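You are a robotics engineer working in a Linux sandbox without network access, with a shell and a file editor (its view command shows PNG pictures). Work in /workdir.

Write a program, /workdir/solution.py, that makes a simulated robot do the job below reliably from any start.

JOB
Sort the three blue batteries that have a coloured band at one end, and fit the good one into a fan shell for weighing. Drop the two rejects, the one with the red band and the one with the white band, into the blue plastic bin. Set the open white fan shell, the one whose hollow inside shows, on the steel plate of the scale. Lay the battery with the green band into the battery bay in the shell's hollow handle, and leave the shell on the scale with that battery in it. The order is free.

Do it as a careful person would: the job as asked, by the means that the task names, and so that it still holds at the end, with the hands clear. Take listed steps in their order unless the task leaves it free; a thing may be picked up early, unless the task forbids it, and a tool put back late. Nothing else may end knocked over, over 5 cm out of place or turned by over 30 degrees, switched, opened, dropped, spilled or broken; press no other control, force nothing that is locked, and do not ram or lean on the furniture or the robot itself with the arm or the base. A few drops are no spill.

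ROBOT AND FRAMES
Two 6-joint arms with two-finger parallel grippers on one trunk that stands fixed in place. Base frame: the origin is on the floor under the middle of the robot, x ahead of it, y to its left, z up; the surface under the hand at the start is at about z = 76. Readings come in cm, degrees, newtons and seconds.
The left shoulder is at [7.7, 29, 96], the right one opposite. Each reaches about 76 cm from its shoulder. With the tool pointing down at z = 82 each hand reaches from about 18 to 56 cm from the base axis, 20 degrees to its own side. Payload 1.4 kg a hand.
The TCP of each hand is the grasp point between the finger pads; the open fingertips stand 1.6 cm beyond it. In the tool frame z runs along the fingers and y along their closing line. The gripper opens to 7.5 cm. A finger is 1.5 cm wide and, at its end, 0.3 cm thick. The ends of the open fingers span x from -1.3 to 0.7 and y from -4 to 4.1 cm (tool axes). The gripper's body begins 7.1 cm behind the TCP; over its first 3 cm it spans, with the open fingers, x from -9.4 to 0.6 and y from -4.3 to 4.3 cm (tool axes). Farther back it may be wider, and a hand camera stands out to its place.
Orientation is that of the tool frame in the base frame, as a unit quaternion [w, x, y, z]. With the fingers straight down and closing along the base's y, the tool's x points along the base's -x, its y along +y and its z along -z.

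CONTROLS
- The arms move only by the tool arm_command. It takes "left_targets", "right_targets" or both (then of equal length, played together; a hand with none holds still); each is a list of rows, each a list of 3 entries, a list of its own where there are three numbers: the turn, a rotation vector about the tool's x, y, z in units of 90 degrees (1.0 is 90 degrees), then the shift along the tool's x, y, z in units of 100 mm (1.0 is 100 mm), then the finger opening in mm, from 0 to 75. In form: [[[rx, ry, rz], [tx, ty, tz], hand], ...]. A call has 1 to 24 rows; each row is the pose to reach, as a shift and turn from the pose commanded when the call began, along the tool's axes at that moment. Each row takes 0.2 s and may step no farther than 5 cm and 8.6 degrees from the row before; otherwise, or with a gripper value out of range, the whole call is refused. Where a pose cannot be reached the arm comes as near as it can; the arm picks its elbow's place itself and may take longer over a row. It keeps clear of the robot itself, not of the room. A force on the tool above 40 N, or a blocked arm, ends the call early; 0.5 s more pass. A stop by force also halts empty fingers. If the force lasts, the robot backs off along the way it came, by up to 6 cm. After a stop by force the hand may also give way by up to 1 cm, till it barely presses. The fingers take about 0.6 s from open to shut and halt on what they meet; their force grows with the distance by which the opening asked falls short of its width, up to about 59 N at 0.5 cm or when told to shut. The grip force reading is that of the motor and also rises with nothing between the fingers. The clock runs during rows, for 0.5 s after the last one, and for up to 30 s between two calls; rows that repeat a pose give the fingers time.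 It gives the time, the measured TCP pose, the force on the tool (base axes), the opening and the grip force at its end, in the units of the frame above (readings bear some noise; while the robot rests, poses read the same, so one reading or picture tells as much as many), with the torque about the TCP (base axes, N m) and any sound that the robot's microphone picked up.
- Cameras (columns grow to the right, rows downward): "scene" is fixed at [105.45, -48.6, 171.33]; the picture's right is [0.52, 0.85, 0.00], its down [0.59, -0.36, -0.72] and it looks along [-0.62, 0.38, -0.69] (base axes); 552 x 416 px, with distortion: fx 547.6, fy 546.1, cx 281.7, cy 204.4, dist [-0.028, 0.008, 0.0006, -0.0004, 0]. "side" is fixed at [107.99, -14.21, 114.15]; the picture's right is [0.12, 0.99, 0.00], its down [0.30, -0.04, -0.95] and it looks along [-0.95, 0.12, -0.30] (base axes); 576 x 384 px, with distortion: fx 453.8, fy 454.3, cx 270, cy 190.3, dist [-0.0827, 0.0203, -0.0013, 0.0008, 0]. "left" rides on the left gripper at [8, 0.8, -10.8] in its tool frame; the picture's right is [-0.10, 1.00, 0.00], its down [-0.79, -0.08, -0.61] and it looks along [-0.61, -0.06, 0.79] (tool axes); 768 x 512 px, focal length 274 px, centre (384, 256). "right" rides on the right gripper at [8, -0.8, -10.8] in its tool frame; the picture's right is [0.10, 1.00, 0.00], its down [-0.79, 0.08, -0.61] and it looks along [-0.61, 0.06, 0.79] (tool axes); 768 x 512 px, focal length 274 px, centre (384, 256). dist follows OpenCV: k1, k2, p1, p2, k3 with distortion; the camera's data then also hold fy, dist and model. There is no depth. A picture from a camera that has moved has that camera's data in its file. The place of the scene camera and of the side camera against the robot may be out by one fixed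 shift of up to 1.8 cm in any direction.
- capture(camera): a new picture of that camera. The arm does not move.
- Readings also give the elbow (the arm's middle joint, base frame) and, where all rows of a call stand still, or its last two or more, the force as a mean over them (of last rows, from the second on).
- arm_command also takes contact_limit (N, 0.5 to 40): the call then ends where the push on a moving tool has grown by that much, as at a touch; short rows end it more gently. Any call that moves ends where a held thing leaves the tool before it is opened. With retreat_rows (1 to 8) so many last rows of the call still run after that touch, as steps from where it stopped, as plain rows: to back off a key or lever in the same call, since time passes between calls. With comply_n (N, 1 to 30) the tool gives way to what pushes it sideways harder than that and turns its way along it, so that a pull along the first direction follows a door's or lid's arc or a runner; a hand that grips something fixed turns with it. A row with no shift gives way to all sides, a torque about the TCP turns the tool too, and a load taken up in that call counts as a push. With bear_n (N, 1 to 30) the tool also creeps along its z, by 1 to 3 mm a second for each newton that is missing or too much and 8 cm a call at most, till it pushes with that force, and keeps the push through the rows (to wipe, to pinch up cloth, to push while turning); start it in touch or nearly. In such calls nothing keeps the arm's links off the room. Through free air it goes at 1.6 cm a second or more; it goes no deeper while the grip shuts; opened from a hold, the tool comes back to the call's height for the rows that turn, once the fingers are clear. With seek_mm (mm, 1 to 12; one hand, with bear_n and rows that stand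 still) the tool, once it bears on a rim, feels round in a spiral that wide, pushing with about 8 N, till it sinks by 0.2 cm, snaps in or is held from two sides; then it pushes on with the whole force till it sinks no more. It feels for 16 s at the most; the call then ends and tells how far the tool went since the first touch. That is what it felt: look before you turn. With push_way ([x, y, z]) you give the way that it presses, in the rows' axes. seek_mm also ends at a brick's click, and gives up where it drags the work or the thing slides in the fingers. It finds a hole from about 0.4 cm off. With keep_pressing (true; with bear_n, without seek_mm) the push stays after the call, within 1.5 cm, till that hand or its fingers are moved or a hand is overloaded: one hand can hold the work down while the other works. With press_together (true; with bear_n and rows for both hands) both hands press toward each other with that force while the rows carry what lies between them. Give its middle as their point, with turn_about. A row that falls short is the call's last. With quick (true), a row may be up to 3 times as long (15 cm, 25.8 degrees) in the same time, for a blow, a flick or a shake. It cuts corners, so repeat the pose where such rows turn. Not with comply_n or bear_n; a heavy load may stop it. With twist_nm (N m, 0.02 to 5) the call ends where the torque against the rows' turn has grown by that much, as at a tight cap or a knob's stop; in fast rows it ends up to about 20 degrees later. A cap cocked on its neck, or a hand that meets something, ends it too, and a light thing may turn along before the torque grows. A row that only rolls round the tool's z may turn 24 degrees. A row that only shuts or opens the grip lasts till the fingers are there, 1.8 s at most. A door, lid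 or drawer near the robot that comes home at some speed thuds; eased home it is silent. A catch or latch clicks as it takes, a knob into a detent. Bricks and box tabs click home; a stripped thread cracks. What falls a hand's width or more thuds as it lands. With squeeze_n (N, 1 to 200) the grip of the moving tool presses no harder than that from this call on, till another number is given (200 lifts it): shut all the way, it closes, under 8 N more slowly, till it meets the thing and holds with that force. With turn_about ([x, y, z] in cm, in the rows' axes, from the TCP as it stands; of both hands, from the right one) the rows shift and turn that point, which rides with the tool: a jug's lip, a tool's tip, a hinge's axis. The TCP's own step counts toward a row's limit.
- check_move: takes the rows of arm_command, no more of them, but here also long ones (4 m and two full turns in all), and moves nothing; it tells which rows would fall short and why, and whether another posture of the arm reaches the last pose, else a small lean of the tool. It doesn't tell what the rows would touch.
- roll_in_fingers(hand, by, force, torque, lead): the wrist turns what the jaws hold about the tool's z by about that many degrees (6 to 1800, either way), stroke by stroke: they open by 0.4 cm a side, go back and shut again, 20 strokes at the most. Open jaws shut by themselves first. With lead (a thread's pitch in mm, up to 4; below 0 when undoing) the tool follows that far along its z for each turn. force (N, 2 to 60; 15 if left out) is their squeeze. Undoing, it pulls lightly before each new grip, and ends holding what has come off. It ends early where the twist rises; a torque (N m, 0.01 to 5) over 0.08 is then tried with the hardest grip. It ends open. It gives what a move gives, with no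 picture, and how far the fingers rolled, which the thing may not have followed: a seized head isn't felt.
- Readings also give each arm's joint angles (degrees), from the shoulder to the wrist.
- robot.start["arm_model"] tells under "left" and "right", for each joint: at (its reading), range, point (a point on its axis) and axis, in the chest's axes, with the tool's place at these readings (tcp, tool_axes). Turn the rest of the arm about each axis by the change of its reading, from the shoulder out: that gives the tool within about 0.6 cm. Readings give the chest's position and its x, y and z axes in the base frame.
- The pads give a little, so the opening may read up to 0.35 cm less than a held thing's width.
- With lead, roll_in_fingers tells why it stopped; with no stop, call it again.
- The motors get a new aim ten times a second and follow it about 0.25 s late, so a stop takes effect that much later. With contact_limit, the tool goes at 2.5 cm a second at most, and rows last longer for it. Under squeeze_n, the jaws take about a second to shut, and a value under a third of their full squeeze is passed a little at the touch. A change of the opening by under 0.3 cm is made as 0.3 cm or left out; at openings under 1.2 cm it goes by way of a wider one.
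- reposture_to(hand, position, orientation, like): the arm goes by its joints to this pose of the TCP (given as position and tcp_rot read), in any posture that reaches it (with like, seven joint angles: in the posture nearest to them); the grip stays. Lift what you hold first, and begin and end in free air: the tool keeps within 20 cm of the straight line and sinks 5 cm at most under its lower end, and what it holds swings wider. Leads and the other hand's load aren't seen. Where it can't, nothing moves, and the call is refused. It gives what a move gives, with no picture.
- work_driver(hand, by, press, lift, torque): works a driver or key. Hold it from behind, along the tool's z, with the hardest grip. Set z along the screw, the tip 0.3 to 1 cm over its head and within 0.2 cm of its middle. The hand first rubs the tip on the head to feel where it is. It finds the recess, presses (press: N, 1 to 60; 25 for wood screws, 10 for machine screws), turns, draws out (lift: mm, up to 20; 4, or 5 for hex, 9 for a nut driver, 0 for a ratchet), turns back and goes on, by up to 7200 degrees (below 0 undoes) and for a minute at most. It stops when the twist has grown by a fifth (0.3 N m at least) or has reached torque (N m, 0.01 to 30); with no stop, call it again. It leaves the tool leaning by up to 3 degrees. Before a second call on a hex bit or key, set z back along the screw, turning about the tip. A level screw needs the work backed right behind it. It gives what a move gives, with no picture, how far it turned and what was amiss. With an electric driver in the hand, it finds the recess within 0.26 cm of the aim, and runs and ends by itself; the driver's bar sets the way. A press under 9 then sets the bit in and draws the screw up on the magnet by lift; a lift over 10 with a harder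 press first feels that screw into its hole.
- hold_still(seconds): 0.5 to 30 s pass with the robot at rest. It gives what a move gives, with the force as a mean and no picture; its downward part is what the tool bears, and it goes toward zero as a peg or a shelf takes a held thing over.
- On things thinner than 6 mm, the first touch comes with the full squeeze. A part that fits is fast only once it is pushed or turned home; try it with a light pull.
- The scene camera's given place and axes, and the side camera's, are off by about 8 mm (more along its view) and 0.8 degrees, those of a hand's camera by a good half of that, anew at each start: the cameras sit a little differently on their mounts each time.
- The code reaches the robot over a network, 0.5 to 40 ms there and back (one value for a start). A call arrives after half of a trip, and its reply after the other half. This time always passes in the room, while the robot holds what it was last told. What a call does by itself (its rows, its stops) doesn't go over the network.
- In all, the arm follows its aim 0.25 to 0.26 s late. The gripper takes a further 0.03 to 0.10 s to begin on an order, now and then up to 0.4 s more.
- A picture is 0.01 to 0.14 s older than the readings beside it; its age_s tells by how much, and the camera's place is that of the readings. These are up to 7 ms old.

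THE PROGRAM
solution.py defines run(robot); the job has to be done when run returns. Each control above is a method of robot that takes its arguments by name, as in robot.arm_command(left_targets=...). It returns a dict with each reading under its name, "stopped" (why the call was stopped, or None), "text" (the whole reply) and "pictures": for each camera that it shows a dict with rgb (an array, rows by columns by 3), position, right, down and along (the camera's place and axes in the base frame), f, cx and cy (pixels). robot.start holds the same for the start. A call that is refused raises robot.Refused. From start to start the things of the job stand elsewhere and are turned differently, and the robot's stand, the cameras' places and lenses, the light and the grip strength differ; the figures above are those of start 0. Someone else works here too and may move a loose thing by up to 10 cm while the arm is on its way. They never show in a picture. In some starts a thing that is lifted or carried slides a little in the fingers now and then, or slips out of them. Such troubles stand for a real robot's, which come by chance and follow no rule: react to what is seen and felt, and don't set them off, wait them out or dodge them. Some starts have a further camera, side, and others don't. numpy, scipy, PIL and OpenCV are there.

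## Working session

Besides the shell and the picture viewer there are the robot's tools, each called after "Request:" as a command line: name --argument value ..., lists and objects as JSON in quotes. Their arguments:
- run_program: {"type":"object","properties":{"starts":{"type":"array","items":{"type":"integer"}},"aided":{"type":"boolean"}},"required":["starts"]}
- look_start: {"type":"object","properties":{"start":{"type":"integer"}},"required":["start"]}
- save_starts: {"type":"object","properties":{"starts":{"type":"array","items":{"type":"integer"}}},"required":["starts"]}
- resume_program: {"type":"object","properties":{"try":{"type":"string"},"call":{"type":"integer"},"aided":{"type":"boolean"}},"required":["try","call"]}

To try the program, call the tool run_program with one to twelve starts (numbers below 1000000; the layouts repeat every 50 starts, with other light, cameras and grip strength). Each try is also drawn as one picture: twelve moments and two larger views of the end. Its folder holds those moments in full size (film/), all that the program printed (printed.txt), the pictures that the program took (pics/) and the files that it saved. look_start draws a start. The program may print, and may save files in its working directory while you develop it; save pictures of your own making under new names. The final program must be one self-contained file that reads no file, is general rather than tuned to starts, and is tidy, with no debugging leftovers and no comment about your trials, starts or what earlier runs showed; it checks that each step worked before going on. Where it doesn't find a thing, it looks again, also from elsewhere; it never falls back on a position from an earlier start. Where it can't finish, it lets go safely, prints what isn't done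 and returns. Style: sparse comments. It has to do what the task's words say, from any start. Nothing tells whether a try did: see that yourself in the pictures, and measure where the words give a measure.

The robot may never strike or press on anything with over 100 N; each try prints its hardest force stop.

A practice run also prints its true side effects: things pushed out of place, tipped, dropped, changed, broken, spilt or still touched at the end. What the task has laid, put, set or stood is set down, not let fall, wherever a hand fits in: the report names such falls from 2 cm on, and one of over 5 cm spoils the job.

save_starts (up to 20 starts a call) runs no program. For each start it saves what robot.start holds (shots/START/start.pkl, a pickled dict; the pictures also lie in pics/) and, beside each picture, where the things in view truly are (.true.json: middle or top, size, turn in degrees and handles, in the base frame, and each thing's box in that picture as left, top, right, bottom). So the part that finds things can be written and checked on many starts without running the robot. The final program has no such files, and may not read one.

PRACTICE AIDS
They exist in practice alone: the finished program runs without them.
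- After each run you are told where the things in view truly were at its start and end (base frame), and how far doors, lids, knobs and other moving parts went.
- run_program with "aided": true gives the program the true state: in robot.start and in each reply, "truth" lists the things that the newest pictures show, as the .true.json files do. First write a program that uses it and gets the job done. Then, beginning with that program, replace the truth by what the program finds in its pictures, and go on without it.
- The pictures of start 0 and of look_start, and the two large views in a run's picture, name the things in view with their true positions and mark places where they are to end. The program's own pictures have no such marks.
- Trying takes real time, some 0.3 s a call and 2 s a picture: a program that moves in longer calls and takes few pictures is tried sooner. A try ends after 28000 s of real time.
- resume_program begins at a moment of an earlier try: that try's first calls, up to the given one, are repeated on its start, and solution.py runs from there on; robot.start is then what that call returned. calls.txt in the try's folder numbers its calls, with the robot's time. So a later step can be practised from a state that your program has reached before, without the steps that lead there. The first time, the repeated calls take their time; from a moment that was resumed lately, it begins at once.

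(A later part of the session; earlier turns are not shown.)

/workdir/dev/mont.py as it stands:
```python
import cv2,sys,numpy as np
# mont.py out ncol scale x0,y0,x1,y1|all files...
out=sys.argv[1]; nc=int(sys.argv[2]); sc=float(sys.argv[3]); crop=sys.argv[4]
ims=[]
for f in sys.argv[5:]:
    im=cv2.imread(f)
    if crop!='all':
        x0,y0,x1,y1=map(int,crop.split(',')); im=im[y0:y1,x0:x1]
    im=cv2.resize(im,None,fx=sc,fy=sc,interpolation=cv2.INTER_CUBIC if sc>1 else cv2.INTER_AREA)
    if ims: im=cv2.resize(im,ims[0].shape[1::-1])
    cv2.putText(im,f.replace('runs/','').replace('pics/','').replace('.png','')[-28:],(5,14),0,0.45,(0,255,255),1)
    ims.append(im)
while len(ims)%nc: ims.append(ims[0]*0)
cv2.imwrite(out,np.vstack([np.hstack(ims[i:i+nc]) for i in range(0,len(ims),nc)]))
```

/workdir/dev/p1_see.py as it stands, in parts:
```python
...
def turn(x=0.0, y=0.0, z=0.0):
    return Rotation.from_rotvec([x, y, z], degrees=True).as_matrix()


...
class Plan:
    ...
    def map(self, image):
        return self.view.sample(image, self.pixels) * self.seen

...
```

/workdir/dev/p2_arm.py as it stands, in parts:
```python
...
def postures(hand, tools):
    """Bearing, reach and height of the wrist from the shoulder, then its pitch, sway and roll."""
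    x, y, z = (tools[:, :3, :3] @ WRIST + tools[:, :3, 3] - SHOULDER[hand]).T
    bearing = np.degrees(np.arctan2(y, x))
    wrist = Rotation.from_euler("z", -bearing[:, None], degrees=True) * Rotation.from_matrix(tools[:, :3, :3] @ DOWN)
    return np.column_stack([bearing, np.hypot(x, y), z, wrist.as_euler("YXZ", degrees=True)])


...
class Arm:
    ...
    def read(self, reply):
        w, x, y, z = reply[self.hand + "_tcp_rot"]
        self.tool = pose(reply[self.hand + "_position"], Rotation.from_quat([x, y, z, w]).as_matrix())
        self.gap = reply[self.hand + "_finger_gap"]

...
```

Request:
run_program --starts '[0,6,8,9,12,17,21,35]' --aided true

```text
start 0: the program ran to its end; ended at 254 s after 195 calls; force stops 0; side effects: scale was pushed out of place; fan shell was let fall 3 cm into its place; picture: runs/008_start0/film.png
truly, at the start (base frame, cm): red-ringed battery middle [26.7, 11.9, 76.9], turned -147.0 degrees; parts bin middle [46.2, 17.7, 79.3], turned 7.0 degrees; white-ringed battery middle [30.8, -7.1, 76.9], turned -138.0 degrees; fan shell middle [51.5, -4.1, 77.3], turned -116.0 degrees; bench scale pan top [37.8, -27.0, 77.8], turned -90.0 degrees; green-ringed battery middle [38.8, -6.2, 76.9], turned -160.0 degrees; battery bay top [52.3, -3.8, 76.2], turned -116.0 degrees; battery lead middle [28.4, -10.1, 77.0]; white-ringed battery plug middle [25.2, -16.9, 76.2], turned 62.0 degrees; battery lead middle [22.2, -16.6, 76.2]; red-ringed battery plug middle [20.8, 4.9, 76.8], turned 58.0 degrees; bench scale middle [36.0, -27.0, 76.9], turned -90.0 degrees; bench scale tare button middle [27.4, -32.5, 77.9], slid to -0.0 (shut 0.0, open 0.2); battery lead middle [16.8, 4.6, 75.3]; fan wheel middle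 [49.0, -10.6, 77.2], turned to -0.0 degrees (shut 0.0, open 360.0)
truly, at the end (base frame, cm): red-ringed battery middle [46.2, 17.9, 77.3], turned 95.0 degrees; parts bin middle [46.0, 18.9, 79.3], turned 6.0 degrees; white-ringed battery middle [43.5, 18.6, 77.3], turned -75.0 degrees; fan shell middle [51.2, -4.8, 77.3], turned -117.0 degrees; bench scale pan top [35.7, -32.3, 77.8], turned -71.0 degrees; green-ringed battery middle [46.8, 8.0, 79.3], turned 85.0 degrees; battery bay top [52.0, -4.4, 76.2], turned -117.0 degrees; bench scale tare button middle [27.7, -41.0, 77.9], slid to -0.0 (shut 0.0, open 0.2); bench scale middle [34.0, -32.9, 76.9], turned -71.0 degrees; coiled-lead battery middle [36.1, -54.0, 77.3], turned 0.0 degrees; coiled-lead battery middle [34.6, -56.1, 77.3], turned 180.0 degrees; coiled-lead battery middle [33.7, -58.1, 77.3], turned 0.0 degrees; battery lead middle [43.9, 25.9, 82.6]; small carton middle [33.5, -60.5, 79.8], turned -88.0 degrees; coiled-lead battery middle [35.8, -60.2, 77.3], turned 180.0 degrees; coiled-lead battery middle [34.9, -62.2, 77.3], turned 0.0 degrees
truly, parts that move: bench scale tare button slides from 0 (shut) to 2 (open) mm: -0 at the start, -0 to -0 on the way, -0 at the end; fan wheel turns from 0 (shut) to 360 (open) degrees: -0 at the start, -1.4 to 0.4 on the way, -1 at the end
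setback: the fan shell is not where it was
setback: the right arm fell short
setback: the fan shell is not where it was
setback: the right arm fell short
setback: the right arm fell short
setback: the fan shell is not where it was
setback: the right arm fell short
setback: the fan shell is not where it was
setback: the right arm fell short
setback: the right arm stopped: stopped in row 1 (right hand): the held thing left the tool; the commanded pose is now the measured one
setback: the fan shell is not where it was
setback: the right arm fell short
setback: the fan shell is not where it was
setback: the right arm stopped: stopped in row 24 (right hand): the arm was blocked; the commanded pose is now the measured one
not done: the fan shell is not on the scale
not done: the green-banded battery is not in the battery bay

start 6: the program ran to its end; ended at 290 s after 214 calls; force stops 0; side effects: none; picture: runs/008_start6/film.png
truly, at the start (base frame, cm): red-ringed battery middle [37.2, 4.4, 76.9], turned -15.0 degrees; parts bin middle [46.0, 29.5, 79.3], turned -141.0 degrees; white-ringed battery middle [28.8, -6.4, 76.9], turned -146.0 degrees; fan shell middle [50.3, 3.3, 77.3], turned 120.0 degrees; bench scale pan top [37.8, -22.0, 77.8], turned -90.0 degrees; green-ringed battery middle [38.3, -5.6, 76.9], turned 117.0 degrees; battery bay top [50.2, 2.5, 76.2], turned 120.0 degrees; bench scale middle [36.0, -22.0, 76.9], turned -90.0 degrees; white-ringed battery plug middle [21.8, -15.3, 76.2], turned 55.0 degrees; bench scale tare button middle [27.4, -27.5, 77.9], slid to -0.0 (shut 0.0, open 0.2); battery lead middle [33.6, -4.8, 76.5]; battery lead middle [32.3, 4.0, 76.9]; battery lead middle [18.9, -14.6, 75.9]; fan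 wheel middle [46.4, 9.1, 77.2], turned to -0.0 degrees (shut 0.0, open 360.0)
truly, at the end (base frame, cm): red-ringed battery middle [46.4, 29.8, 77.3], turned -37.0 degrees; parts bin middle [46.0, 29.5, 79.3], turned -141.0 degrees; white-ringed battery middle [47.6, 32.0, 78.2], turned -79.0 degrees; fan shell middle [33.1, -19.9, 79.1], turned 92.0 degrees; bench scale pan top [37.8, -22.0, 77.8], turned -90.0 degrees; green-ringed battery middle [32.5, -20.2, 78.9], turned -83.0 degrees; battery bay top [32.6, -20.6, 78.0], turned 92.0 degrees; battery lead middle [36.3, -32.2, 78.2]; bench scale tare button middle [27.4, -27.5, 77.9], slid to -0.0 (shut 0.0, open 0.2); coiled-lead battery middle [36.1, -49.0, 77.3], turned 0.0 degrees; coiled-lead battery middle [34.6, -51.1, 77.3], turned 180.0 degrees; coiled-lead battery middle [33.7, -53.1, 77.3], turned 0.0 degrees; small carton middle [33.5, -55.5, 79.8], turned -88.0 degrees; coiled-lead battery middle [35.8, -55.2, 77.3], turned 180.0 degrees; coiled-lead battery middle [34.9, -57.2, 77.3], turned 0.0 degrees; bench scale middle [36.0, -22.0, 76.9], turned -90.0 degrees
truly, parts that move: bench scale tare button slides from 0 (shut) to 2 (open) mm: -0 at the start, -0 to -0 on the way, -0 at the end; fan wheel turns from 0 (shut) to 360 (open) degrees: -0 at the start, -0.9 to 0.6 on the way, 0.6 at the end
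setback: the white-banded battery is not properly between the fingers
setback: the left arm fell short
setback: the left arm fell short
setback: the white-banded battery is out of reach
setback: the white-banded battery is out of reach
setback: the white-banded battery is out of reach
setback: the white-banded battery is out of reach
setback: the green-banded battery is out of reach
setback: the green-banded battery is out of reach
setback: the green-banded battery is out of reach
not done: the white-banded battery is not in the bin
not done: the green-banded battery is not in the battery bay

start 8: the program ran to its end; ended at 262 s after 186 calls; force stops 0; side effects: none; picture: runs/008_start8/film.png
truly, at the start (base frame, cm): red-ringed battery middle [34.9, 12.4, 76.9], turned -131.0 degrees; parts bin middle [46.4, 30.5, 79.3], turned -149.0 degrees; white-ringed battery middle [21.7, 16.8, 76.9], turned -105.0 degrees; fan shell middle [50.2, 4.4, 77.3], turned 81.0 degrees; bench scale pan top [37.8, -22.0, 77.8], turned -90.0 degrees; green-ringed battery middle [39.8, -7.2, 76.9], turned -12.0 degrees; battery bay top [49.6, 3.8, 76.2], turned 81.0 degrees; battery lead middle [27.4, 2.5, 76.2]; white-ringed battery plug middle [22.3, 5.5, 76.2], turned 95.0 degrees; battery lead middle [19.6, 4.1, 76.1]; bench scale middle [36.0, -22.0, 76.9], turned -90.0 degrees; bench scale tare button middle [27.4, -27.5, 77.9], slid to -0.0 (shut 0.0, open 0.2); fan wheel middle [50.7, 11.3, 77.2], turned to -0.0 degrees (shut 0.0, open 360.0); battery lead middle [51.2, -8.4, 76.2]
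truly, at the end (base frame, cm): red-ringed battery middle [46.7, 30.7, 77.3], turned 114.0 degrees; parts bin middle [46.4, 30.5, 79.3], turned -149.0 degrees; white-ringed battery middle [44.2, 28.8, 77.3], turned 108.0 degrees; fan shell middle [34.1, -22.9, 79.1], turned 86.0 degrees; bench scale pan top [37.8, -22.0, 77.8], turned -90.0 degrees; green-ringed battery middle [33.5, -23.7, 78.9], turned -89.0 degrees; battery bay top [33.5, -23.6, 78.0], turned 86.0 degrees; battery lead middle [38.1, 34.5, 82.4]; battery lead middle [42.2, 38.0, 82.6]; battery lead middle [36.0, -34.8, 78.3]; coiled-lead battery middle [36.1, -49.0, 77.3], turned 0.0 degrees; bench scale tare button middle [27.4, -27.5, 77.9], slid to -0.0 (shut 0.0, open 0.2); coiled-lead battery middle [34.6, -51.1, 77.3], turned 180.0 degrees; coiled-lead battery middle [33.7, -53.1, 77.3], turned 0.0 degrees; small carton middle [33.5, -55.5, 79.8], turned -88.0 degrees; coiled-lead battery middle [35.8, -55.2, 77.3], turned 180.0 degrees
truly, parts that move: bench scale tare button slides from 0 (shut) to 2 (open) mm: -0 at the start, -0 to -0 on the way, -0 at the end; fan wheel turns from 0 (shut) to 360 (open) degrees: -0 at the start, -0.1 to 2 on the way, 2 at the end
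setback: the fingers did not get round the white-banded battery
setback: the right arm fell short
setback: the right arm fell short
setback: the white-banded battery is not where it was

start 9: the program ran to its end; ended at 226 s after 188 calls; force stops 0; side effects: shell left is still touched; red-ringed battery was let fall 3 cm into its place; white-ringed battery was let fall 3 cm into its place; picture: runs/008_start9/film.png
truly, at the start (base frame, cm): red-ringed battery middle [40.6, -1.5, 76.9], turned -34.0 degrees; parts bin middle [47.9, 24.6, 79.3], turned -51.0 degrees; white-ringed battery middle [32.7, 15.4, 76.9], turned 167.0 degrees; fan shell middle [63.8, -0.7, 77.3], turned 82.0 degrees; bench scale pan top [47.8, -22.0, 77.8], turned -90.0 degrees; green-ringed battery middle [51.8, -0.6, 76.9], turned 80.0 degrees; battery bay top [63.2, -1.4, 76.2], turned 82.0 degrees; battery lead middle [21.3, 17.3, 71.7]; bench scale tare button middle [37.4, -27.5, 77.9], slid to -0.0 (shut 0.0, open 0.2); bench scale middle [46.0, -22.0, 76.9], turned -90.0 degrees; battery lead middle [51.2, -7.8, 76.2]; battery lead middle [52.5, 10.8, 76.2]
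truly, at the end (base frame, cm): red-ringed battery middle [47.4, 25.0, 77.3], turned 10.0 degrees; parts bin middle [47.9, 24.6, 79.3], turned -51.0 degrees; white-ringed battery middle [48.2, 22.3, 77.3], turned 174.0 degrees; fan shell middle [26.8, -41.3, 100.1], turned 161.0 degrees; bench scale pan top [47.8, -22.0, 77.8], turned -90.0 degrees; green-ringed battery middle [27.9, -42.2, 99.5], turned -14.0 degrees; battery bay top [26.9, -41.9, 98.8], turned 161.0 degrees; fan wheel middle [20.3, -39.6, 102.1], turned to -1.9 degrees (shut 0.0, open 360.0); battery lead middle [38.5, -44.1, 93.2]; battery lead middle [38.4, 23.7, 82.4]; bench scale tare button middle [37.4, -27.5, 77.9], slid to -0.0 (shut 0.0, open 0.2); coiled-lead battery middle [44.6, -51.1, 77.3], turned 180.0 degrees; coiled-lead battery middle [46.1, -49.0, 77.3], turned 0.0 degrees; coiled-lead battery middle [43.7, -53.1, 77.3], turned 0.0 degrees; small carton middle [43.5, -55.5, 79.8], turned -88.0 degrees; coiled-lead battery middle [45.8, -55.2, 77.3], turned 180.0 degrees
truly, parts that move: bench scale tare button slides from 0 (shut) to 2 (open) mm: -0 at the start, -0 to -0 on the way, -0 at the end; fan wheel turns from 0 (shut) to 360 (open) degrees: 0 at the start, -2 to 0.5 on the way, -1.9 at the end
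setback: the fingers did not get round the white-banded battery
setback: the white-banded battery is not where it was
setback: the right arm fell short
setback: the right arm fell short
setback: the white-banded battery is not where it was

start 12: the program ran to its end; ended at 184 s after 151 calls; force stops 0; side effects: none; picture: runs/008_start12/film.png
truly, at the start (base frame, cm): red-ringed battery middle [26.9, 21.8, 76.9], turned -132.0 degrees; parts bin middle [45.3, 30.9, 79.3], turned 178.0 degrees; white-ringed battery middle [37.9, 0.8, 76.9], turned 98.0 degrees; fan shell middle [50.8, 8.5, 77.3], turned -39.0 degrees; bench scale pan top [37.8, -22.0, 77.8], turned -90.0 degrees; green-ringed battery middle [45.7, -6.2, 76.9], turned 174.0 degrees; battery bay top [50.6, 9.4, 76.2], turned -39.0 degrees; battery lead middle [34.3, -6.2, 76.2]; battery lead middle [34.9, 13.3, 76.2]; battery lead middle [19.2, 12.1, 76.0]; bench scale middle [36.0, -22.0, 76.9], turned -90.0 degrees; bench scale tare button middle [27.4, -27.5, 77.9], slid to -0.0 (shut 0.0, open 0.2); fan wheel middle [56.5, 4.6, 77.2], turned to 0.0 degrees (shut 0.0, open 360.0)
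truly, at the end (base frame, cm): red-ringed battery middle [45.9, 31.0, 77.3], turned 63.0 degrees; parts bin middle [45.3, 30.9, 79.3], turned 178.0 degrees; white-ringed battery middle [44.2, 33.0, 78.3], turned 111.0 degrees; fan shell middle [37.4, -22.3, 79.1], turned -77.0 degrees; bench scale pan top [37.8, -22.0, 77.8], turned -90.0 degrees; green-ringed battery middle [37.7, -21.4, 78.9], turned 106.0 degrees; battery bay top [37.8, -21.4, 78.0], turned -77.0 degrees; battery lead middle [39.9, 38.1, 82.8]; bench scale tare button middle [27.4, -27.5, 77.9], slid to -0.0 (shut 0.0, open 0.2); coiled-lead battery middle [36.1, -49.0, 77.3], turned 0.0 degrees; fan wheel middle [39.6, -28.9, 79.0], turned to 0.2 degrees (shut 0.0, open 360.0); coiled-lead battery middle [34.6, -51.1, 77.3], turned 180.0 degrees; coiled-lead battery middle [33.7, -53.1, 77.3], turned 0.0 degrees; small carton middle [33.5, -55.5, 79.8], turned -88.0 degrees; battery lead middle [49.9, 39.3, 82.1]; coiled-lead battery middle [35.8, -55.2, 77.3], turned 180.0 degrees
truly, parts that move: bench scale tare button slides from 0 (shut) to 2 (open) mm: -0 at the start, -0 to -0 on the way, -0 at the end; fan wheel turns from 0 (shut) to 360 (open) degrees: 0 at the start, -0.2 to 0.3 on the way, 0.2 at the end
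setback: the white-banded battery is out of reach
setback: the white-banded battery is out of reach
setback: the white-banded battery is out of reach
setback: the white-banded battery is out of reach
setback: the white-banded battery is out of reach
setback: the white-banded battery is out of reach
not done: the white-banded battery is not in the bin

start 17: the program ran to its end; ended at 180 s after 152 calls; force stops 0; side effects: red-ringed battery was let fall 3 cm into its place; white-ringed battery was let fall 3 cm into its place; picture: runs/008_start17/film.png
truly, at the start (base frame, cm): red-ringed battery middle [54.6, 7.8, 76.9], turned 62.0 degrees; parts bin middle [44.4, 25.4, 79.3], turned 88.0 degrees; white-ringed battery middle [31.7, 7.2, 76.9], turned -45.0 degrees; fan shell middle [63.6, 1.0, 77.3], turned -100.0 degrees; bench scale pan top [47.8, -22.0, 77.8], turned -90.0 degrees; green-ringed battery middle [43.0, -0.3, 76.9], turned -44.0 degrees; battery bay top [64.3, 1.6, 76.2], turned -100.0 degrees; battery lead middle [29.4, -1.9, 73.2]; bench scale tare button middle [37.4, -27.5, 77.9], slid to -0.0 (shut 0.0, open 0.2); bench scale middle [46.0, -22.0, 76.9], turned -90.0 degrees; battery lead middle [52.1, -7.3, 76.2]; battery lead middle [59.6, 19.1, 76.2]; fan wheel middle [62.9, -5.9, 77.2], turned to -0.0 degrees (shut 0.0, open 360.0)
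truly, at the end (base frame, cm): red-ringed battery middle [45.3, 24.0, 77.3], turned 159.0 degrees; parts bin middle [44.4, 25.4, 79.3], turned 88.0 degrees; white-ringed battery middle [45.4, 27.4, 77.3], turned -14.0 degrees; fan shell middle [48.7, -21.7, 79.1], turned -91.0 degrees; bench scale pan top [47.8, -22.0, 77.8], turned -90.0 degrees; green-ringed battery middle [49.2, -21.0, 78.9], turned 94.0 degrees; battery bay top [49.2, -21.0, 78.0], turned -91.0 degrees; bench scale tare button middle [37.4, -27.5, 77.9], slid to -0.0 (shut 0.0, open 0.2); battery lead middle [46.0, 31.0, 79.7]; coiled-lead battery middle [44.6, -51.1, 77.3], turned 180.0 degrees; coiled-lead battery middle [46.1, -49.0, 77.3], turned 0.0 degrees; coiled-lead battery middle [43.7, -53.1, 77.3], turned 0.0 degrees; small carton middle [43.5, -55.5, 79.8], turned -88.0 degrees; fan wheel middle [49.2, -28.6, 79.0], turned to 0.1 degrees (shut 0.0, open 360.0); coiled-lead battery middle [45.8, -55.2, 77.3], turned 180.0 degrees; coiled-lead battery middle [44.9, -57.2, 77.3], turned 0.0 degrees
truly, parts that move: bench scale tare button slides from 0 (shut) to 2 (open) mm: -0 at the start, -0 to -0 on the way, -0 at the end; fan wheel turns from 0 (shut) to 360 (open) degrees: -0 at the start, -0 to 0.2 on the way, 0.1 at the end
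setback: the white-banded battery is not where it was
setback: the white-banded battery is out of reach
setback: the white-banded battery is out of reach
setback: the white-banded battery is out of reach
setback: the white-banded battery is out of reach
setback: the white-banded battery is out of reach
not done: the white-banded battery is not in the bin

start 21: the program ran to its end; ended at 314 s after 241 calls; force stops 0; side effects: red-ringed battery was let fall 4 cm into its place; picture: runs/008_start21/film.png
truly, at the start (base frame, cm): red-ringed battery middle [39.5, 24.9, 76.9], turned 59.0 degrees; parts bin middle [55.3, 28.4, 79.3], turned -85.0 degrees; white-ringed battery middle [33.8, 13.8, 76.9], turned 58.0 degrees; fan shell middle [54.5, 12.0, 77.3], turned 26.0 degrees; bench scale pan top [42.8, -17.0, 77.8], turned -90.0 degrees; green-ringed battery middle [40.5, 4.9, 76.9], turned 79.0 degrees; battery bay top [53.6, 12.2, 76.2], turned 26.0 degrees; bench scale tare button middle [32.4, -22.5, 77.9], slid to -0.0 (shut 0.0, open 0.2); bench scale middle [41.0, -17.0, 76.9], turned -90.0 degrees; coiled-lead battery middle [41.1, -44.0, 77.3], turned 0.0 degrees; coiled-lead battery middle [39.7, -46.0, 77.3], turned 180.0 degrees; coiled-lead battery middle [38.8, -48.1, 77.3], turned 0.0 degrees; small carton middle [38.5, -50.5, 79.8], turned -88.0 degrees; coiled-lead battery middle [40.8, -50.2, 77.3], turned 180.0 degrees; coiled-lead battery middle [40.0, -52.2, 77.3], turned 0.0 degrees; battery middle [58.5, -42.0, 76.9], turned -96.0 degrees
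truly, at the end (base frame, cm): red-ringed battery middle [56.1, 27.3, 77.3], turned 110.0 degrees; parts bin middle [55.3, 28.4, 79.3], turned -85.0 degrees; white-ringed battery middle [53.8, 26.8, 78.2], turned 74.0 degrees; fan shell middle [42.9, -16.9, 79.1], turned 100.0 degrees; bench scale pan top [42.8, -17.0, 77.8], turned -90.0 degrees; green-ringed battery middle [42.8, -18.0, 79.0], turned -79.0 degrees; battery bay top [42.5, -17.7, 78.0], turned 100.0 degrees; coiled-lead battery middle [39.7, -46.0, 77.3], turned 180.0 degrees; coiled-lead battery middle [38.8, -48.1, 77.3], turned 0.0 degrees; small carton middle [38.5, -50.5, 79.8], turned -88.0 degrees; coiled-lead battery middle [41.1, -44.0, 77.3], turned 0.0 degrees; coiled-lead battery middle [40.8, -50.2, 77.3], turned 180.0 degrees; bench scale tare button middle [32.4, -22.5, 77.9], slid to -0.0 (shut 0.0, open 0.2); coiled-lead battery middle [40.0, -52.2, 77.3], turned 0.0 degrees; battery lead middle [47.6, 32.5, 80.5]; coiled-lead battery middle [38.5, -54.2, 77.3], turned 180.0 degrees
truly, parts that move: bench scale tare button slides from 0 (shut) to 2 (open) mm: -0 at the start, -0 to -0 on the way, -0 at the end; fan wheel turns from 0 (shut) to 360 (open) degrees: 0 at the start, 0 to 0.3 on the way, 0.3 at the end
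setback: the fan shell is not where it was
setback: the left arm fell short
setback: the white-banded battery is not where it was
setback: the white-banded battery is not where it was
setback: the white-banded battery is not where it was
setback: the white-banded battery is not where it was
setback: the white-banded battery is not where it was
setback: the white-banded battery is not where it was
not done: the white-banded battery is not in the bin

start 35: the program ran to its end; ended at 188 s after 155 calls; force stops 0; side effects: shell left is still touched; red-ringed battery was let fall 3 cm into its place; picture: runs/008_start35/film.png
truly, at the start (base frame, cm): red-ringed battery middle [37.8, 5.1, 76.9], turned -110.0 degrees; parts bin middle [49.9, 22.6, 79.3], turned 156.0 degrees; white-ringed battery middle [28.6, 15.5, 76.9], turned -77.0 degrees; fan shell middle [54.5, -4.2, 77.3], turned 153.0 degrees; bench scale pan top [42.8, -22.0, 77.8], turned -90.0 degrees; green-ringed battery middle [33.5, 5.3, 76.9], turned -92.0 degrees; battery bay top [54.8, -5.0, 76.2], turned 153.0 degrees; battery lead middle [34.4, -6.8, 76.3]; battery lead middle [34.4, -6.1, 76.3]; battery lead middle [32.8, 3.3, 76.2]; bench scale tare button middle [32.4, -27.5, 77.9], slid to -0.0 (shut 0.0, open 0.2); bench scale middle [41.0, -22.0, 76.9], turned -90.0 degrees; fan wheel middle [48.1, -1.5, 77.2], turned to 0.0 degrees (shut 0.0, open 360.0)
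truly, at the end (base frame, cm): red-ringed battery middle [51.8, 23.3, 77.3], turned 81.0 degrees; parts bin middle [49.9, 22.6, 79.3], turned 156.0 degrees; white-ringed battery middle [48.8, 21.2, 77.3], turned -65.0 degrees; fan shell middle [26.4, -40.1, 99.1], turned 157.0 degrees; bench scale pan top [42.8, -22.0, 77.8], turned -90.0 degrees; green-ringed battery middle [26.9, -40.9, 98.8], turned -20.0 degrees; battery bay top [26.6, -40.8, 97.9], turned 157.0 degrees; battery lead middle [34.5, -43.0, 97.8]; fan wheel middle [20.0, -38.0, 100.5], turned to -1.9 degrees (shut 0.0, open 360.0); bench scale tare button middle [32.4, -27.5, 77.9], slid to -0.0 (shut 0.0, open 0.2); coiled-lead battery middle [41.1, -49.0, 77.3], turned 0.0 degrees; coiled-lead battery middle [39.7, -51.0, 77.3], turned 180.0 degrees; battery lead middle [46.7, 29.6, 81.4]; small carton middle [38.5, -55.5, 79.8], turned -88.0 degrees; coiled-lead battery middle [40.8, -55.2, 77.3], turned 180.0 degrees; coiled-lead battery middle [40.0, -57.2, 77.3], turned 0.0 degrees
truly, parts that move: bench scale tare button slides from 0 (shut) to 2 (open) mm: -0 at the start, -0 to -0 on the way, -0 at the end; fan wheel turns from 0 (shut) to 360 (open) degrees: 0 at the start, -2 to 0.3 on the way, -1.9 at the end
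setback: the right arm fell short
setback: the right arm fell short
setback: the white-banded battery is not where it was
```

```bash
cd /workdir
sed -n '/== weigh/,$p' runs/008_start0/trace.txt | cut -c1-170 | head -48
```

```text
[42 54s] == weigh shell
[42 54s] grasp shell right cost 1.1 (1.19 0.44 2.39 y1.1) lean 10 side -6 at (51.33 -5.24 76.17 y-113.3)
[44 62s]  travel left (29.00 40.00 100.00 y-160.0) lean -0 side 0 off [-0.3, -0.1, -0.1]
[45 67s]  travel right (49.79 -7.58 87.37 y-112.2) lean 10 side -6 off [-0.3, -0.1, 0.3]
[46 67s]   sight shell (52.42 -5.09 75.76 y-116.7) sh 1.00 su 0.94 tilt [-4.2, 6.1] tool-in [3.67, -1.45, 11.95] TRUE [51.5, -4.1, 77.3] y-116.0 t0
[46 67s] grasp shell right cost 1.3 (1.24 0.50 2.21 y0.8) lean 15 side -3 at (52.42 -5.09 75.76 y-116.7)
[47 69s]    move (52.14 -6.83 80.93 y-116.6) err [-0.08, 0.04, -0.44] trail [0.39, 0.09, 0.1] F [4.0, 2.7, 0.7]
[48 69s] SETBACK in sight : the fan shell is not where it was
[48 69s] == recover
[50 72s]    grip 7.5 gap 7.52
[51 73s]    grip 7.5 gap 7.52
[52 74s]    grip 7.5 gap 7.52
[53 75s]    move (51.72 -7.81 87.93 y-116.0) err [0.85, 0.86, -2.56] trail [-0.52, -0.75, 3.29] F [-3.2, -1.0, 1.6]
[54 76s]    grip 7.5 gap 7.52
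[54 76s] == weigh shell
[54 76s] == overview
[55 82s] SETBACK in travel : the right arm fell short
[55 82s] == recover
[57 85s]    grip 7.5 gap 7.52
[58 86s]    grip 7.5 gap 7.52
[59 87s]    grip 7.5 gap 7.52
[60 88s]    grip 7.5 gap 7.52
[60 88s] == weigh shell
[60 88s] == overview
[61 90s]  travel right (29.00 -40.00 100.00 y160.0) lean -0 side 0 off [0.6, -0.1, 0.3]
[65 90s] survey [('shell', '(50.92 -6.42 76.16 y-114.0)')] missing []
[65 90s] grasp shell right cost 1.5 (3.57 0.51 2.15 y0.3) lean 5 side -3 at (50.92 -6.42 76.16 y-114.0)
[66 95s]  travel right (49.18 -10.41 87.27 y-113.7) lean 5 side -3 off [1.2, -0.7, 1.0]
[67 95s]   sight shell (52.28 -4.93 75.91 y-117.1) sh 1.00 su 0.96 tilt [-4.1, 5.9] tool-in [6.41, 1.16, 12.34] TRUE [51.4, -4.1, 77.3] y-116.0 t0
[67 95s] grasp shell right cost 2.1 (3.66 0.50 2.19 y0.5) lean 10 side -3 at (52.28 -4.93 75.91 y-117.1)
[68 97s]    move (50.99 -8.59 81.09 y-117.0) err [-0.09, -0.81, -1.07] trail [-0.91, 1.56, 0.09] F [-3.3, -2.8, 0.1]
[69 97s] SETBACK in sight : the fan shell is not where it was
[69 97s] == recover
[71 100s]    grip 7.5 gap 7.52
[72 101s]    grip 7.5 gap 7.52
[73 102s]    grip 7.5 gap 7.52
[74 103s] SETBACK in move : the right arm fell short
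[74 103s] == recover
[76 106s]    grip 7.5 gap 7.52
[77 107s]    grip 7.5 gap 7.52
[78 108s]    grip 7.5 gap 7.52
[79 109s]    move (51.29 -9.42 87.99 y-116.4) err [0.05, 0.23, -3.13] trail [0.08, -0.19, 3.27] F [-3.9, -2.1, 0.9]
[80 110s]    grip 7.5 gap 7.52
[80 110s] == inspect
[80 110s] == overview
[81 116s] SETBACK in travel : the right arm fell short
[81 116s] == weigh shell
[81 116s] == overview
```

View /workdir/runs/008_start0/film.png

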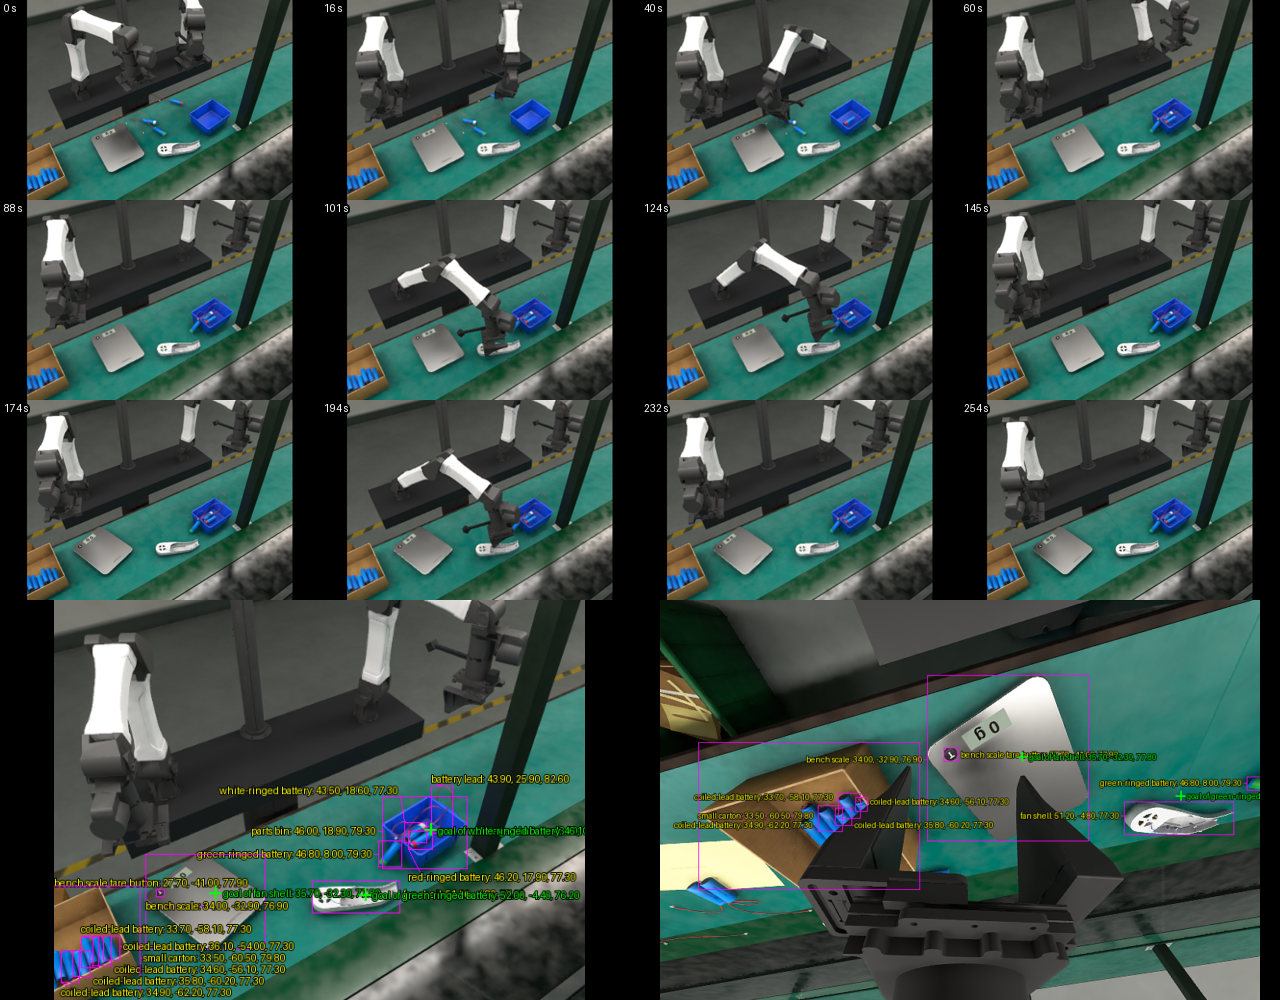

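```bash
cd /workdir; cat > dev/calls.py <<'EOF'
import pickle,sys,numpy as np
log,ev=pickle.load(open(f'runs/{sys.argv[1]}/log.pkl','rb'))
for n in map(int,sys.argv[2:]):
    name,kw,o=log[n]; k=[x for x in kw if 'targets' in x]
    h=k[0].split('_')[0] if k else None
    print(n,name,h,len(kw[k[0]]) if k else kw,np.round(kw[k[0]][-1][1],2) if k else '', o['text'].split('\n')[0][:300])
    if h: print('    ',o['t'],o[h+'_position'],o[h+'_joint angles'],o[h+'_force'],o[h+'_finger_gap'])
EOF
python3 dev/calls.py 008_start0 45 47 53 55 56 61 74 79 81; python3 -c "
import pickle
log,ev=pickle.load(open('runs/008_start0/log.pkl','rb')); print(log[55][2]['text'][:1500])"; grep -n "" runs/008_start0/trace.txt | sed -n '/held thing/,+0p;/blocked/,+0p' | cut -c1-100
```

```text
45 arm_command right 20 [-0.84  3.76  1.26] t: 67.1
     67.1 [49.48, -7.71, 87.71] [29.8, 50.2, 0.0, 55.5, 62.9, 88.7, -37.1] [-5.3, -4.1, 0.2] 7.52
47 arm_command right 5 [-0.06 -0.14  0.72] t: 69.0
     69.0 [52.06, -6.79, 80.49] [28.0, 76.2, 0.0, 21.7, 76.4, 85.1, -35.8] [4.0, 2.7, 0.7] 7.52
53 arm_command right 6 [-0.02 -0.   -0.81] t: 75.4
     75.4 [52.57, -6.95, 85.37] [27.6, 73.4, 0.0, 15.9, 81.8, 85.2, -35.9] [-3.2, -1.0, 1.6] 7.52
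55 arm_command right 24 [ 3.7   0.65 -1.71] t: 81.9
     81.9 [28.22, -39.2, 95.44] [-22.4, 4.3, 0.0, 106.2, 70.9, 89.4, -2.8] [-4.8, 2.4, -3.4] 7.52
56 hold_still None {'seconds': 1}  t: 83.4
61 arm_command right 5 [-0.09 -0.04 -0.46] t: 89.5
     89.5 [29.57, -40.08, 100.32] [-22.7, 4.7, 0.0, 94.1, 79.4, 90.1, -2.6] [-2.2, 1.2, -1.6] 7.52
74 arm_command right 6 [-0.   -0.02 -0.86] t: 103.1
     103.1 [51.51, -9.11, 81.71] [27.1, 77.3, 0.0, 17.1, 83.4, 88.3, -36.5] [2.2, 1.0, -1.8] 7.52
79 arm_command right 5 [-0.   -0.   -0.64] t: 108.9
     108.9 [51.34, -9.19, 84.86] [27.1, 73.2, 0.0, 18.0, 85.3, 88.1, -36.5] [-3.9, -2.1, 0.9] 7.52
81 arm_command right 24 [ 3.68  0.65 -1.37] t: 115.5
     115.5 [27.93, -39.7, 95.63] [-23.8, 3.4, 0.0, 106.6, 70.7, 89.1, -3.8] [-5.3, 1.9, -2.1] 7.52
t: 81.9
left_position: [28.75, 39.94, 99.94]
left_tcp_rot: [-0.003, -0.17, 0.985, -0.001]
left_force: [-2.2, -0.9, -0.7]
left_wrist_torque: [-0.01, 0.06, -0.03]
left_finger_gap: 7.52
left_finger_force: 0.1
left_joint angles: [-23.0, 4.8, 0.0, 95.2, 80.4, 89.9, -3.4]
left_elbow: [9.89, 31.61, 122.3]
right_position: [28.22, -39.2, 95.44]
right_tcp_rot: [-0.011, 0.17, 0.985, 0.008]
right_force: [-4.8, 2.4, -3.4]
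right_wrist_torque: [0.07, 0.04, 0.02]
right_finger_gap: 7.52
right_finger_force: 0.0
right_joint angles: [-22.4, 4.3, 0.0, 106.2, 70.9, 89.4, -2.8]
right_elbow: [9.71, -31.5, 122.29]
right joints allow a turn about the tool's z of: [130.0, -120.0]
chest position: [-0.01, -0.01, 96.0]
chest axes: [[1.0, 0.0, 0.0], [0.0, 1.0, 0.0], [0.0, 0.0, 1.0]]
164:[151 194s] STOP stopped in row 1 (right hand): the held thing left the tool; the commanded pose 
165:[151 194s] SETBACK in travel : the right arm stopped: stopped in row 1 (right hand): the held th
214:[195 254s] STOP stopped in row 24 (right hand): the arm was blocked; the commanded pose is now t
215:[195 254s] SETBACK in travel : the right arm stopped: stopped in row 24 (right hand): the arm wa
```

```bash
cd /workdir; cat > dev/tilts.py <<'EOF'
import pickle,sys,glob; sys.path.insert(0,'dev')
from p3_job import *
for f in sys.argv[1:]:
    log,ev=pickle.load(open(f+'/log.pkl','rb'))
    for h in('left','right'):
        rows=[];last=None
        for n,hand,kind,F,sh,T,gap in ev:
            if hand!=h or kind=='bin' or gap<2 and kind=='battery' or 4<gap<6 and kind=='shell': continue
            z=F[:3,2]; w=np.degrees(np.cross((0,0,1),z)); P=postures(h,T[None])[0]
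            if last is not None and np.abs(P-last)[[0,5]].max()<8: rows[-1][1].append(w); continue
            rows.append((P,[w],kind)); last=P
        print(f[5:],h,' | '.join('%s b%d r%d ro%d: %s'%(k[:2],P[0],P[1],P[5],np.round((turn(z=-P[0])@np.median(w,axis=0))[:2],1)) for P,w,k in rows[:7]))
EOF
python3 dev/tilts.py runs/008_start{0,6,8,9,17,21,35}
```

```text
008_start0 left ba b-33 r31 ro68: [-2.4  0.9] | ba b-62 r45 ro-69: [5.  1.5]
008_start0 right sh b29 r48 ro37: [-0.6  7.1]
008_start6 left ba b-38 r42 ro22: [-2.   4.4] | ba b-52 r42 ro90: [-0.4 -0.7] | ba b-50 r43 ro-62: [4.8 2.4] | ba b-58 r51 ro-28: [0.9 1.8]
008_start6 right sh b32 r49 ro-90: [ 2.1 -2.4] | sc b6 r30 ro-84: [ 1.1 -0.3] | ba b41 r47 ro66: [-4.4  1.8] | sh b3 r33 ro-85: [ 0.9 -2.1] | ba b24 r34 ro-110: [0.2 0. ] | ba b-11 r34 ro108: [2.8 0.8] | ba b-4 r32 ro99: [3.5 0.4]
008_start8 left ba b-25 r32 ro78: [-3.1  1. ] | ba b-7 r20 ro79: [-0.4  0.1] | ba b-61 r51 ro-11: [1.7 3.9]
008_start8 right sh b36 r49 ro42: [ 0.7 -1. ] | sc b13 r30 ro85: [-0.3 -7.9] | sh b6 r24 ro97: [ 1.4 -0.5] | ba b30 r43 ro-45: [2.5 3.2] | ba b28 r45 ro-37: [4.2 5.6] | sh b5 r31 ro-80: [ 1.8 -0.8] | ba b-7 r33 ro-66: [-0.1 -0.1]
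008_start9 left ba b-43 r47 ro9: [ 0.  -0.3] | ba b-29 r30 ro16: [-1.1  3.1]
008_start9 right sh b18 r52 ro-113: [ 3.8 -1.1] | sc b-6 r40 ro-71: [3.1 0.9] | ba b32 r50 ro47: [-0.5  0.6] | sh b9 r43 ro-89: [ 1.  -0.2]
008_start17 left ba b-29 r49 ro-81: [ 2.9 -0. ] | ba b-43 r39 ro0: [0.  3.2]
008_start17 right sh b20 r51 ro59: [3.1 3. ] | sc b-1 r36 ro92: [2.5 2. ] | sh b-10 r35 ro100: [1.5 3.3] | ba b42 r45 ro95: [-2.8 -0. ] | sh b6 r43 ro-98: [1.2 0.8] | ba b2 r39 ro90: [-6.2  0.4]
008_start21 left ba b-21 r30 ro-101: [ 1.3 -0.2] | ba b-40 r30 ro-82: [1.  0.2] | sh b-27 r44 ro49: [-0.5  6.2] | sc b-51 r54 ro-6: [-0.2  6.3]
008_start21 right sh b13 r39 ro-72: [-2.6 -3.6] | sc b26 r38 ro74: [-0.  -3.7] | ba b47 r48 ro29: [ 0.8 -1.2] | sh b17 r38 ro-94: [-0.5 -4.2]
008_start35 left ba b-38 r40 ro-68: [ 0.9 -0.2] | ba b-29 r39 ro100: [-2.5 -0.6] | ba b-39 r30 ro-34: [2.3 3.2]
008_start35 right sh b29 r50 ro-53: [-0.5 -1.9] | sc b15 r35 ro-94: [-1.4 -0.8] | ba b53 r45 ro36: [-2.2 -2.7] | ba b37 r49 ro-104: [ 2.3 -0.5] | sh b2 r38 ro-79: [-1.  -2.6] | ba b24 r28 ro-99: [ 5.4 -0.6] | ba b17 r38 ro-90: [ 7.7 -1. ]
```

```bash
cd /workdir; sed -n '/== discard white/,/== weigh/p' runs/008_start0/trace.txt | cut -c1-150 | grep -v move; P=runs/008_start0/pics; ls $P/*left.png | head -16 | tr '\n' ' '; python3 dev/mont.py dev/a.png 3 0.8 120,0,650,420 $(ls $P/*left.png | sed -n '8,13p')
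```

```text
[22 29s] == discard white
[22 29s] grasp white left cost 0.2 (0.50 0.00 0.90 y180.0) lean -0 side 0 at (30.84 -7.00 76.90 y-131.5)
[23 34s]  travel left (30.51 -7.38 86.80 y48.5) lean -0 side 0 off [-0.0, 0.1, 0.4]
[24 34s]   sight white (30.48 -6.50 77.17 y-134.9) sh 1.00 su 0.91 tilt [1.1, -0.8] tool-in [0.58, 0.55, 10.06] TRUE [30.8, -7.1, 76.9] y-138.0 t0
[24 34s] grasp white left cost 0.2 (0.50 0.00 0.90 y180.0) lean -0 side 0 at (30.48 -6.50 77.17 y-134.9)
[26 36s]   sight white (30.76 -6.54 77.66 y-135.5) sh 1.00 su 1.00 tilt [3.7, -3.7] tool-in [0.78, 0.12, 3.62] TRUE [30.8, -7.1, 76.9] y-138.0 t0
[29 38s]   sight white (30.98 -6.53 77.62 y-135.5) sh 1.00 su 0.98 tilt [3.7, -3.8] tool-in [0.72, -0.16, 1.04] TRUE [30.9, -7.2, 76.9] y-138.0 t5
[30 40s]    grip 0 gap 1.76
[33 42s]   hold white [0.83, 0.09, 0.95] x-axis [-1.0, 0.01, 0.03] z [-0.03, 0.0, -1.0] gap 1.76 fit [0.61, 1.0] TRUE [30.9, -7.4, 80.6] y-138.0 t3
[33 42s] == bring bin
[34 46s]  travel left (45.96 17.30 88.62 y99.1) lean 2 side 0 off [-0.1, -0.2, -0.8]
[35 46s]   sight bin (45.38 19.56 76.65 y98.4) sh 0.58 su 0.98 tilt [0.5, -1.3] tool-in [-2.46, -0.12, 11.21] TRUE [46.0, 18.9, 79.3] y6.0 t0
[39 51s]    grip 3.5 gap 3.52
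[41 54s]    grip 7.5 gap 7.52
[42 54s]   binned white True TRUE [43.5, 18.6, 77.3] y-75.0 t100
[42 54s] == weigh shell
runs/008_start0/pics/000_left.png runs/008_start0/pics/004_left.png runs/008_start0/pics/006_left.png runs/008_start0/pics/009_left.png runs/008_start0/pics/011_left.png runs/008_start0/pics/016_left.png runs/008_start0/pics/019_left.png runs/008_start0/pics/027_left.png runs/008_start0/pics/030_left.png runs/008_start0/pics/032_left.png runs/008_start0/pics/035_left.png runs/008_start0/pics/040_left.png runs/008_start0/pics/043_left.png runs/008_start0/pics/051_left.png runs/008_start0/pics/078_left.png runs/008_start0/pics/103_left.png 
```

View /workdir/dev/a.png

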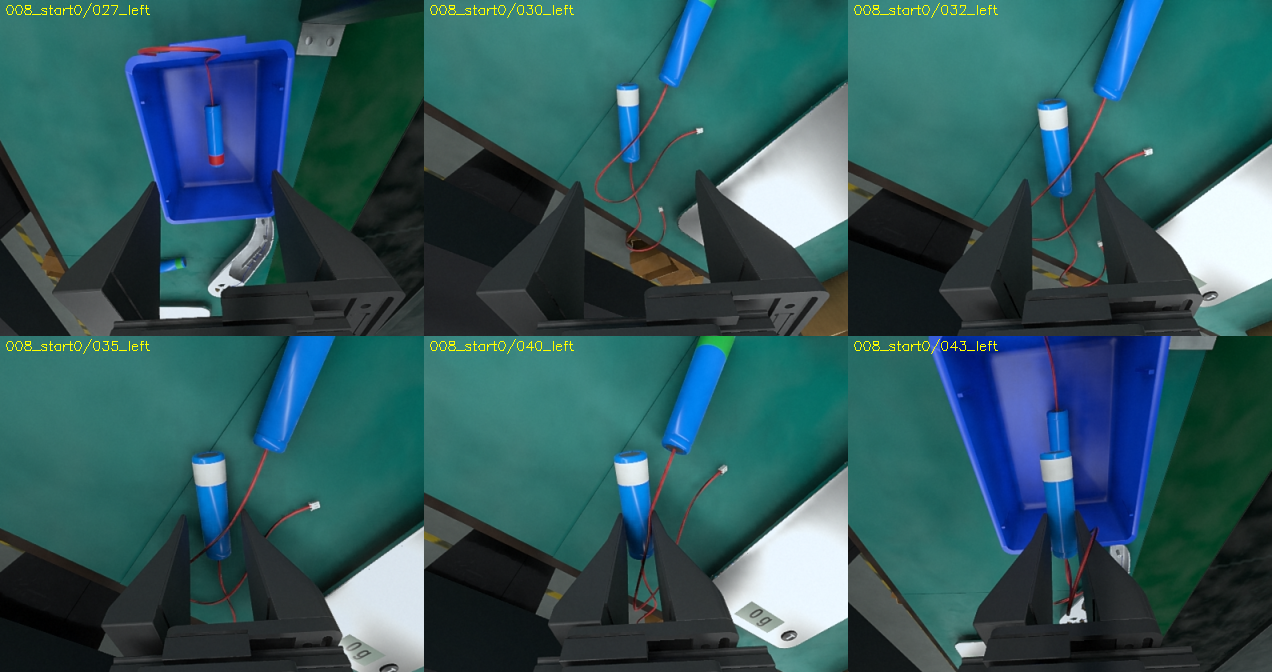

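```bash
cd /workdir
for s in 9 35; do sed -n '/== bring shell/,/== inspect/p' runs/008_start$s/trace.txt | cut -c1-175 | tail -11; done; python3 dev/mont.py dev/a.png 3 1.0 180,60,600,400 $(python3 - <<'EOF'
import pickle,glob
for s in (9,35):
    L=open(f'runs/008_start{s}/trace.txt').read().split('\n'); n=[int(l[1:].split()[0]) for l in L if '  seat' in l][0]
    log,_=pickle.load(open(f'runs/008_start{s}/log.pkl','rb'))
    k=sum(1 for nm,kw,o in log[:n+1] if nm=='capture' and kw['camera']=='right')
    print(*sorted(glob.glob(f'runs/008_start{s}/pics/*right.png'))[k-2:k+1])
EOF
)
```

```text
[101 119s]   hold green [-0.51, 0.01, 1.15] x-axis [-0.97, 0.01, 0.25] z [-0.25, -0.0, -0.97] gap 1.75 fit [0.41, 0.95] TRUE [48.2, -22.9, 79.2] y-79.0 t24
[101 119s]   sight shell (48.67 -22.02 77.43 y99.7) sh 0.70 su 0.71 tilt [3.4, 0.1] tool-in [0.07, 0.66, 2.88] TRUE [48.6, -21.8, 79.1] y100.0 t0
[103 121s]    move (48.07 -22.13 80.46 y99.3) err [-0.09, 0.02, -0.14] trail [0.06, -0.03, -0.12] F [-1.8, 1.2, 0.3]
[104 121s]   hold green [-0.54, 0.01, 1.22] x-axis [-0.97, 0.01, 0.26] z [-0.26, 0.0, -0.97] gap 1.75 fit [0.46, 0.9] TRUE [48.2, -23.0, 79.2] y-80.0 t24
[104 121s]   sight shell (48.57 -22.05 77.42 y99.2) sh 0.69 su 0.70 tilt [3.4, 0.1] tool-in [0.04, 0.59, 2.9] TRUE [48.5, -21.9, 79.1] y100.0 t0
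[105 123s]    grip 2.4 gap 2.36
[106 124s]    move (47.82 -20.98 86.25 y99.4) err [-0.23, -0.28, -0.97] trail [0.23, 0.28, 0.8] F [1.4, -1.2, -1.4]
[107 126s]    grip 7.5 gap 7.49
[108 126s]   sight shell (48.07 -21.99 77.53 y98.3) sh 0.96 su 0.87 tilt [4.1, -0.7] tool-in [0.81, 0.35, 7.76] TRUE [48.2, -21.9, 79.1] y99.0 t0
[108 126s]   seat [-0.31, 0.32, 0.29] x [1.0, 0.05, -0.06] fit [1.0, 0.96] TRUE [48.0, -22.9, 79.0] y-78.0 t30
[108 126s] == inspect
[100 128s]   hold green [0.73, 0.03, 1.33] x-axis [-1.0, 0.01, -0.01] z [0.01, 0.0, -1.0] gap 1.78 fit [0.63, 0.9] TRUE [42.9, -23.3, 79.0] y-81.0 t167
[100 128s]   sight shell (42.88 -22.05 77.33 y102.6) sh 0.66 su 0.71 tilt [-1.2, -2.8] tool-in [-1.61, 0.46, 2.91] TRUE [43.1, -22.3, 79.1] y98.0 t0
[102 130s]    move (42.59 -23.69 80.27 y101.9) err [0.14, 0.06, -0.02] trail [-0.89, -0.14, -0.85] F [4.3, -1.7, 3.4]
[103 130s]   hold green [0.65, 0.05, 1.43] x-axis [-1.0, 0.01, 0.01] z [-0.01, 0.0, -1.0] gap 1.78 fit [0.63, 0.9] TRUE [42.9, -23.2, 79.0] y-81.0 t168
[103 130s]   sight shell (42.88 -22.07 77.35 y102.6) sh 0.66 su 0.70 tilt [-1.1, -2.9] tool-in [-1.49, 0.49, 2.9] TRUE [43.1, -22.3, 79.1] y98.0 t0
[104 131s]    grip 2.4 gap 2.38
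[105 132s]    move (42.34 -23.62 86.20 y101.8) err [-1.23, -0.12, -1.32] trail [0.44, 0.03, 0.52] F [0.1, -0.6, -1.2]
[106 134s]    grip 7.5 gap 7.46
[107 134s]   sight shell (42.15 -22.38 77.36 y97.8) sh 0.93 su 0.76 tilt [-0.8, -2.3] tool-in [-1.25, 1.29, 7.5] TRUE [42.4, -22.6, 79.1] y94.0 t0
[107 134s]   seat [0.28, 0.14, 0.18] x [1.0, 0.04, 0.01] fit [1.0, 1.0] TRUE [41.8, -23.5, 78.9] y-83.0 t129
[107 134s] == inspect
```

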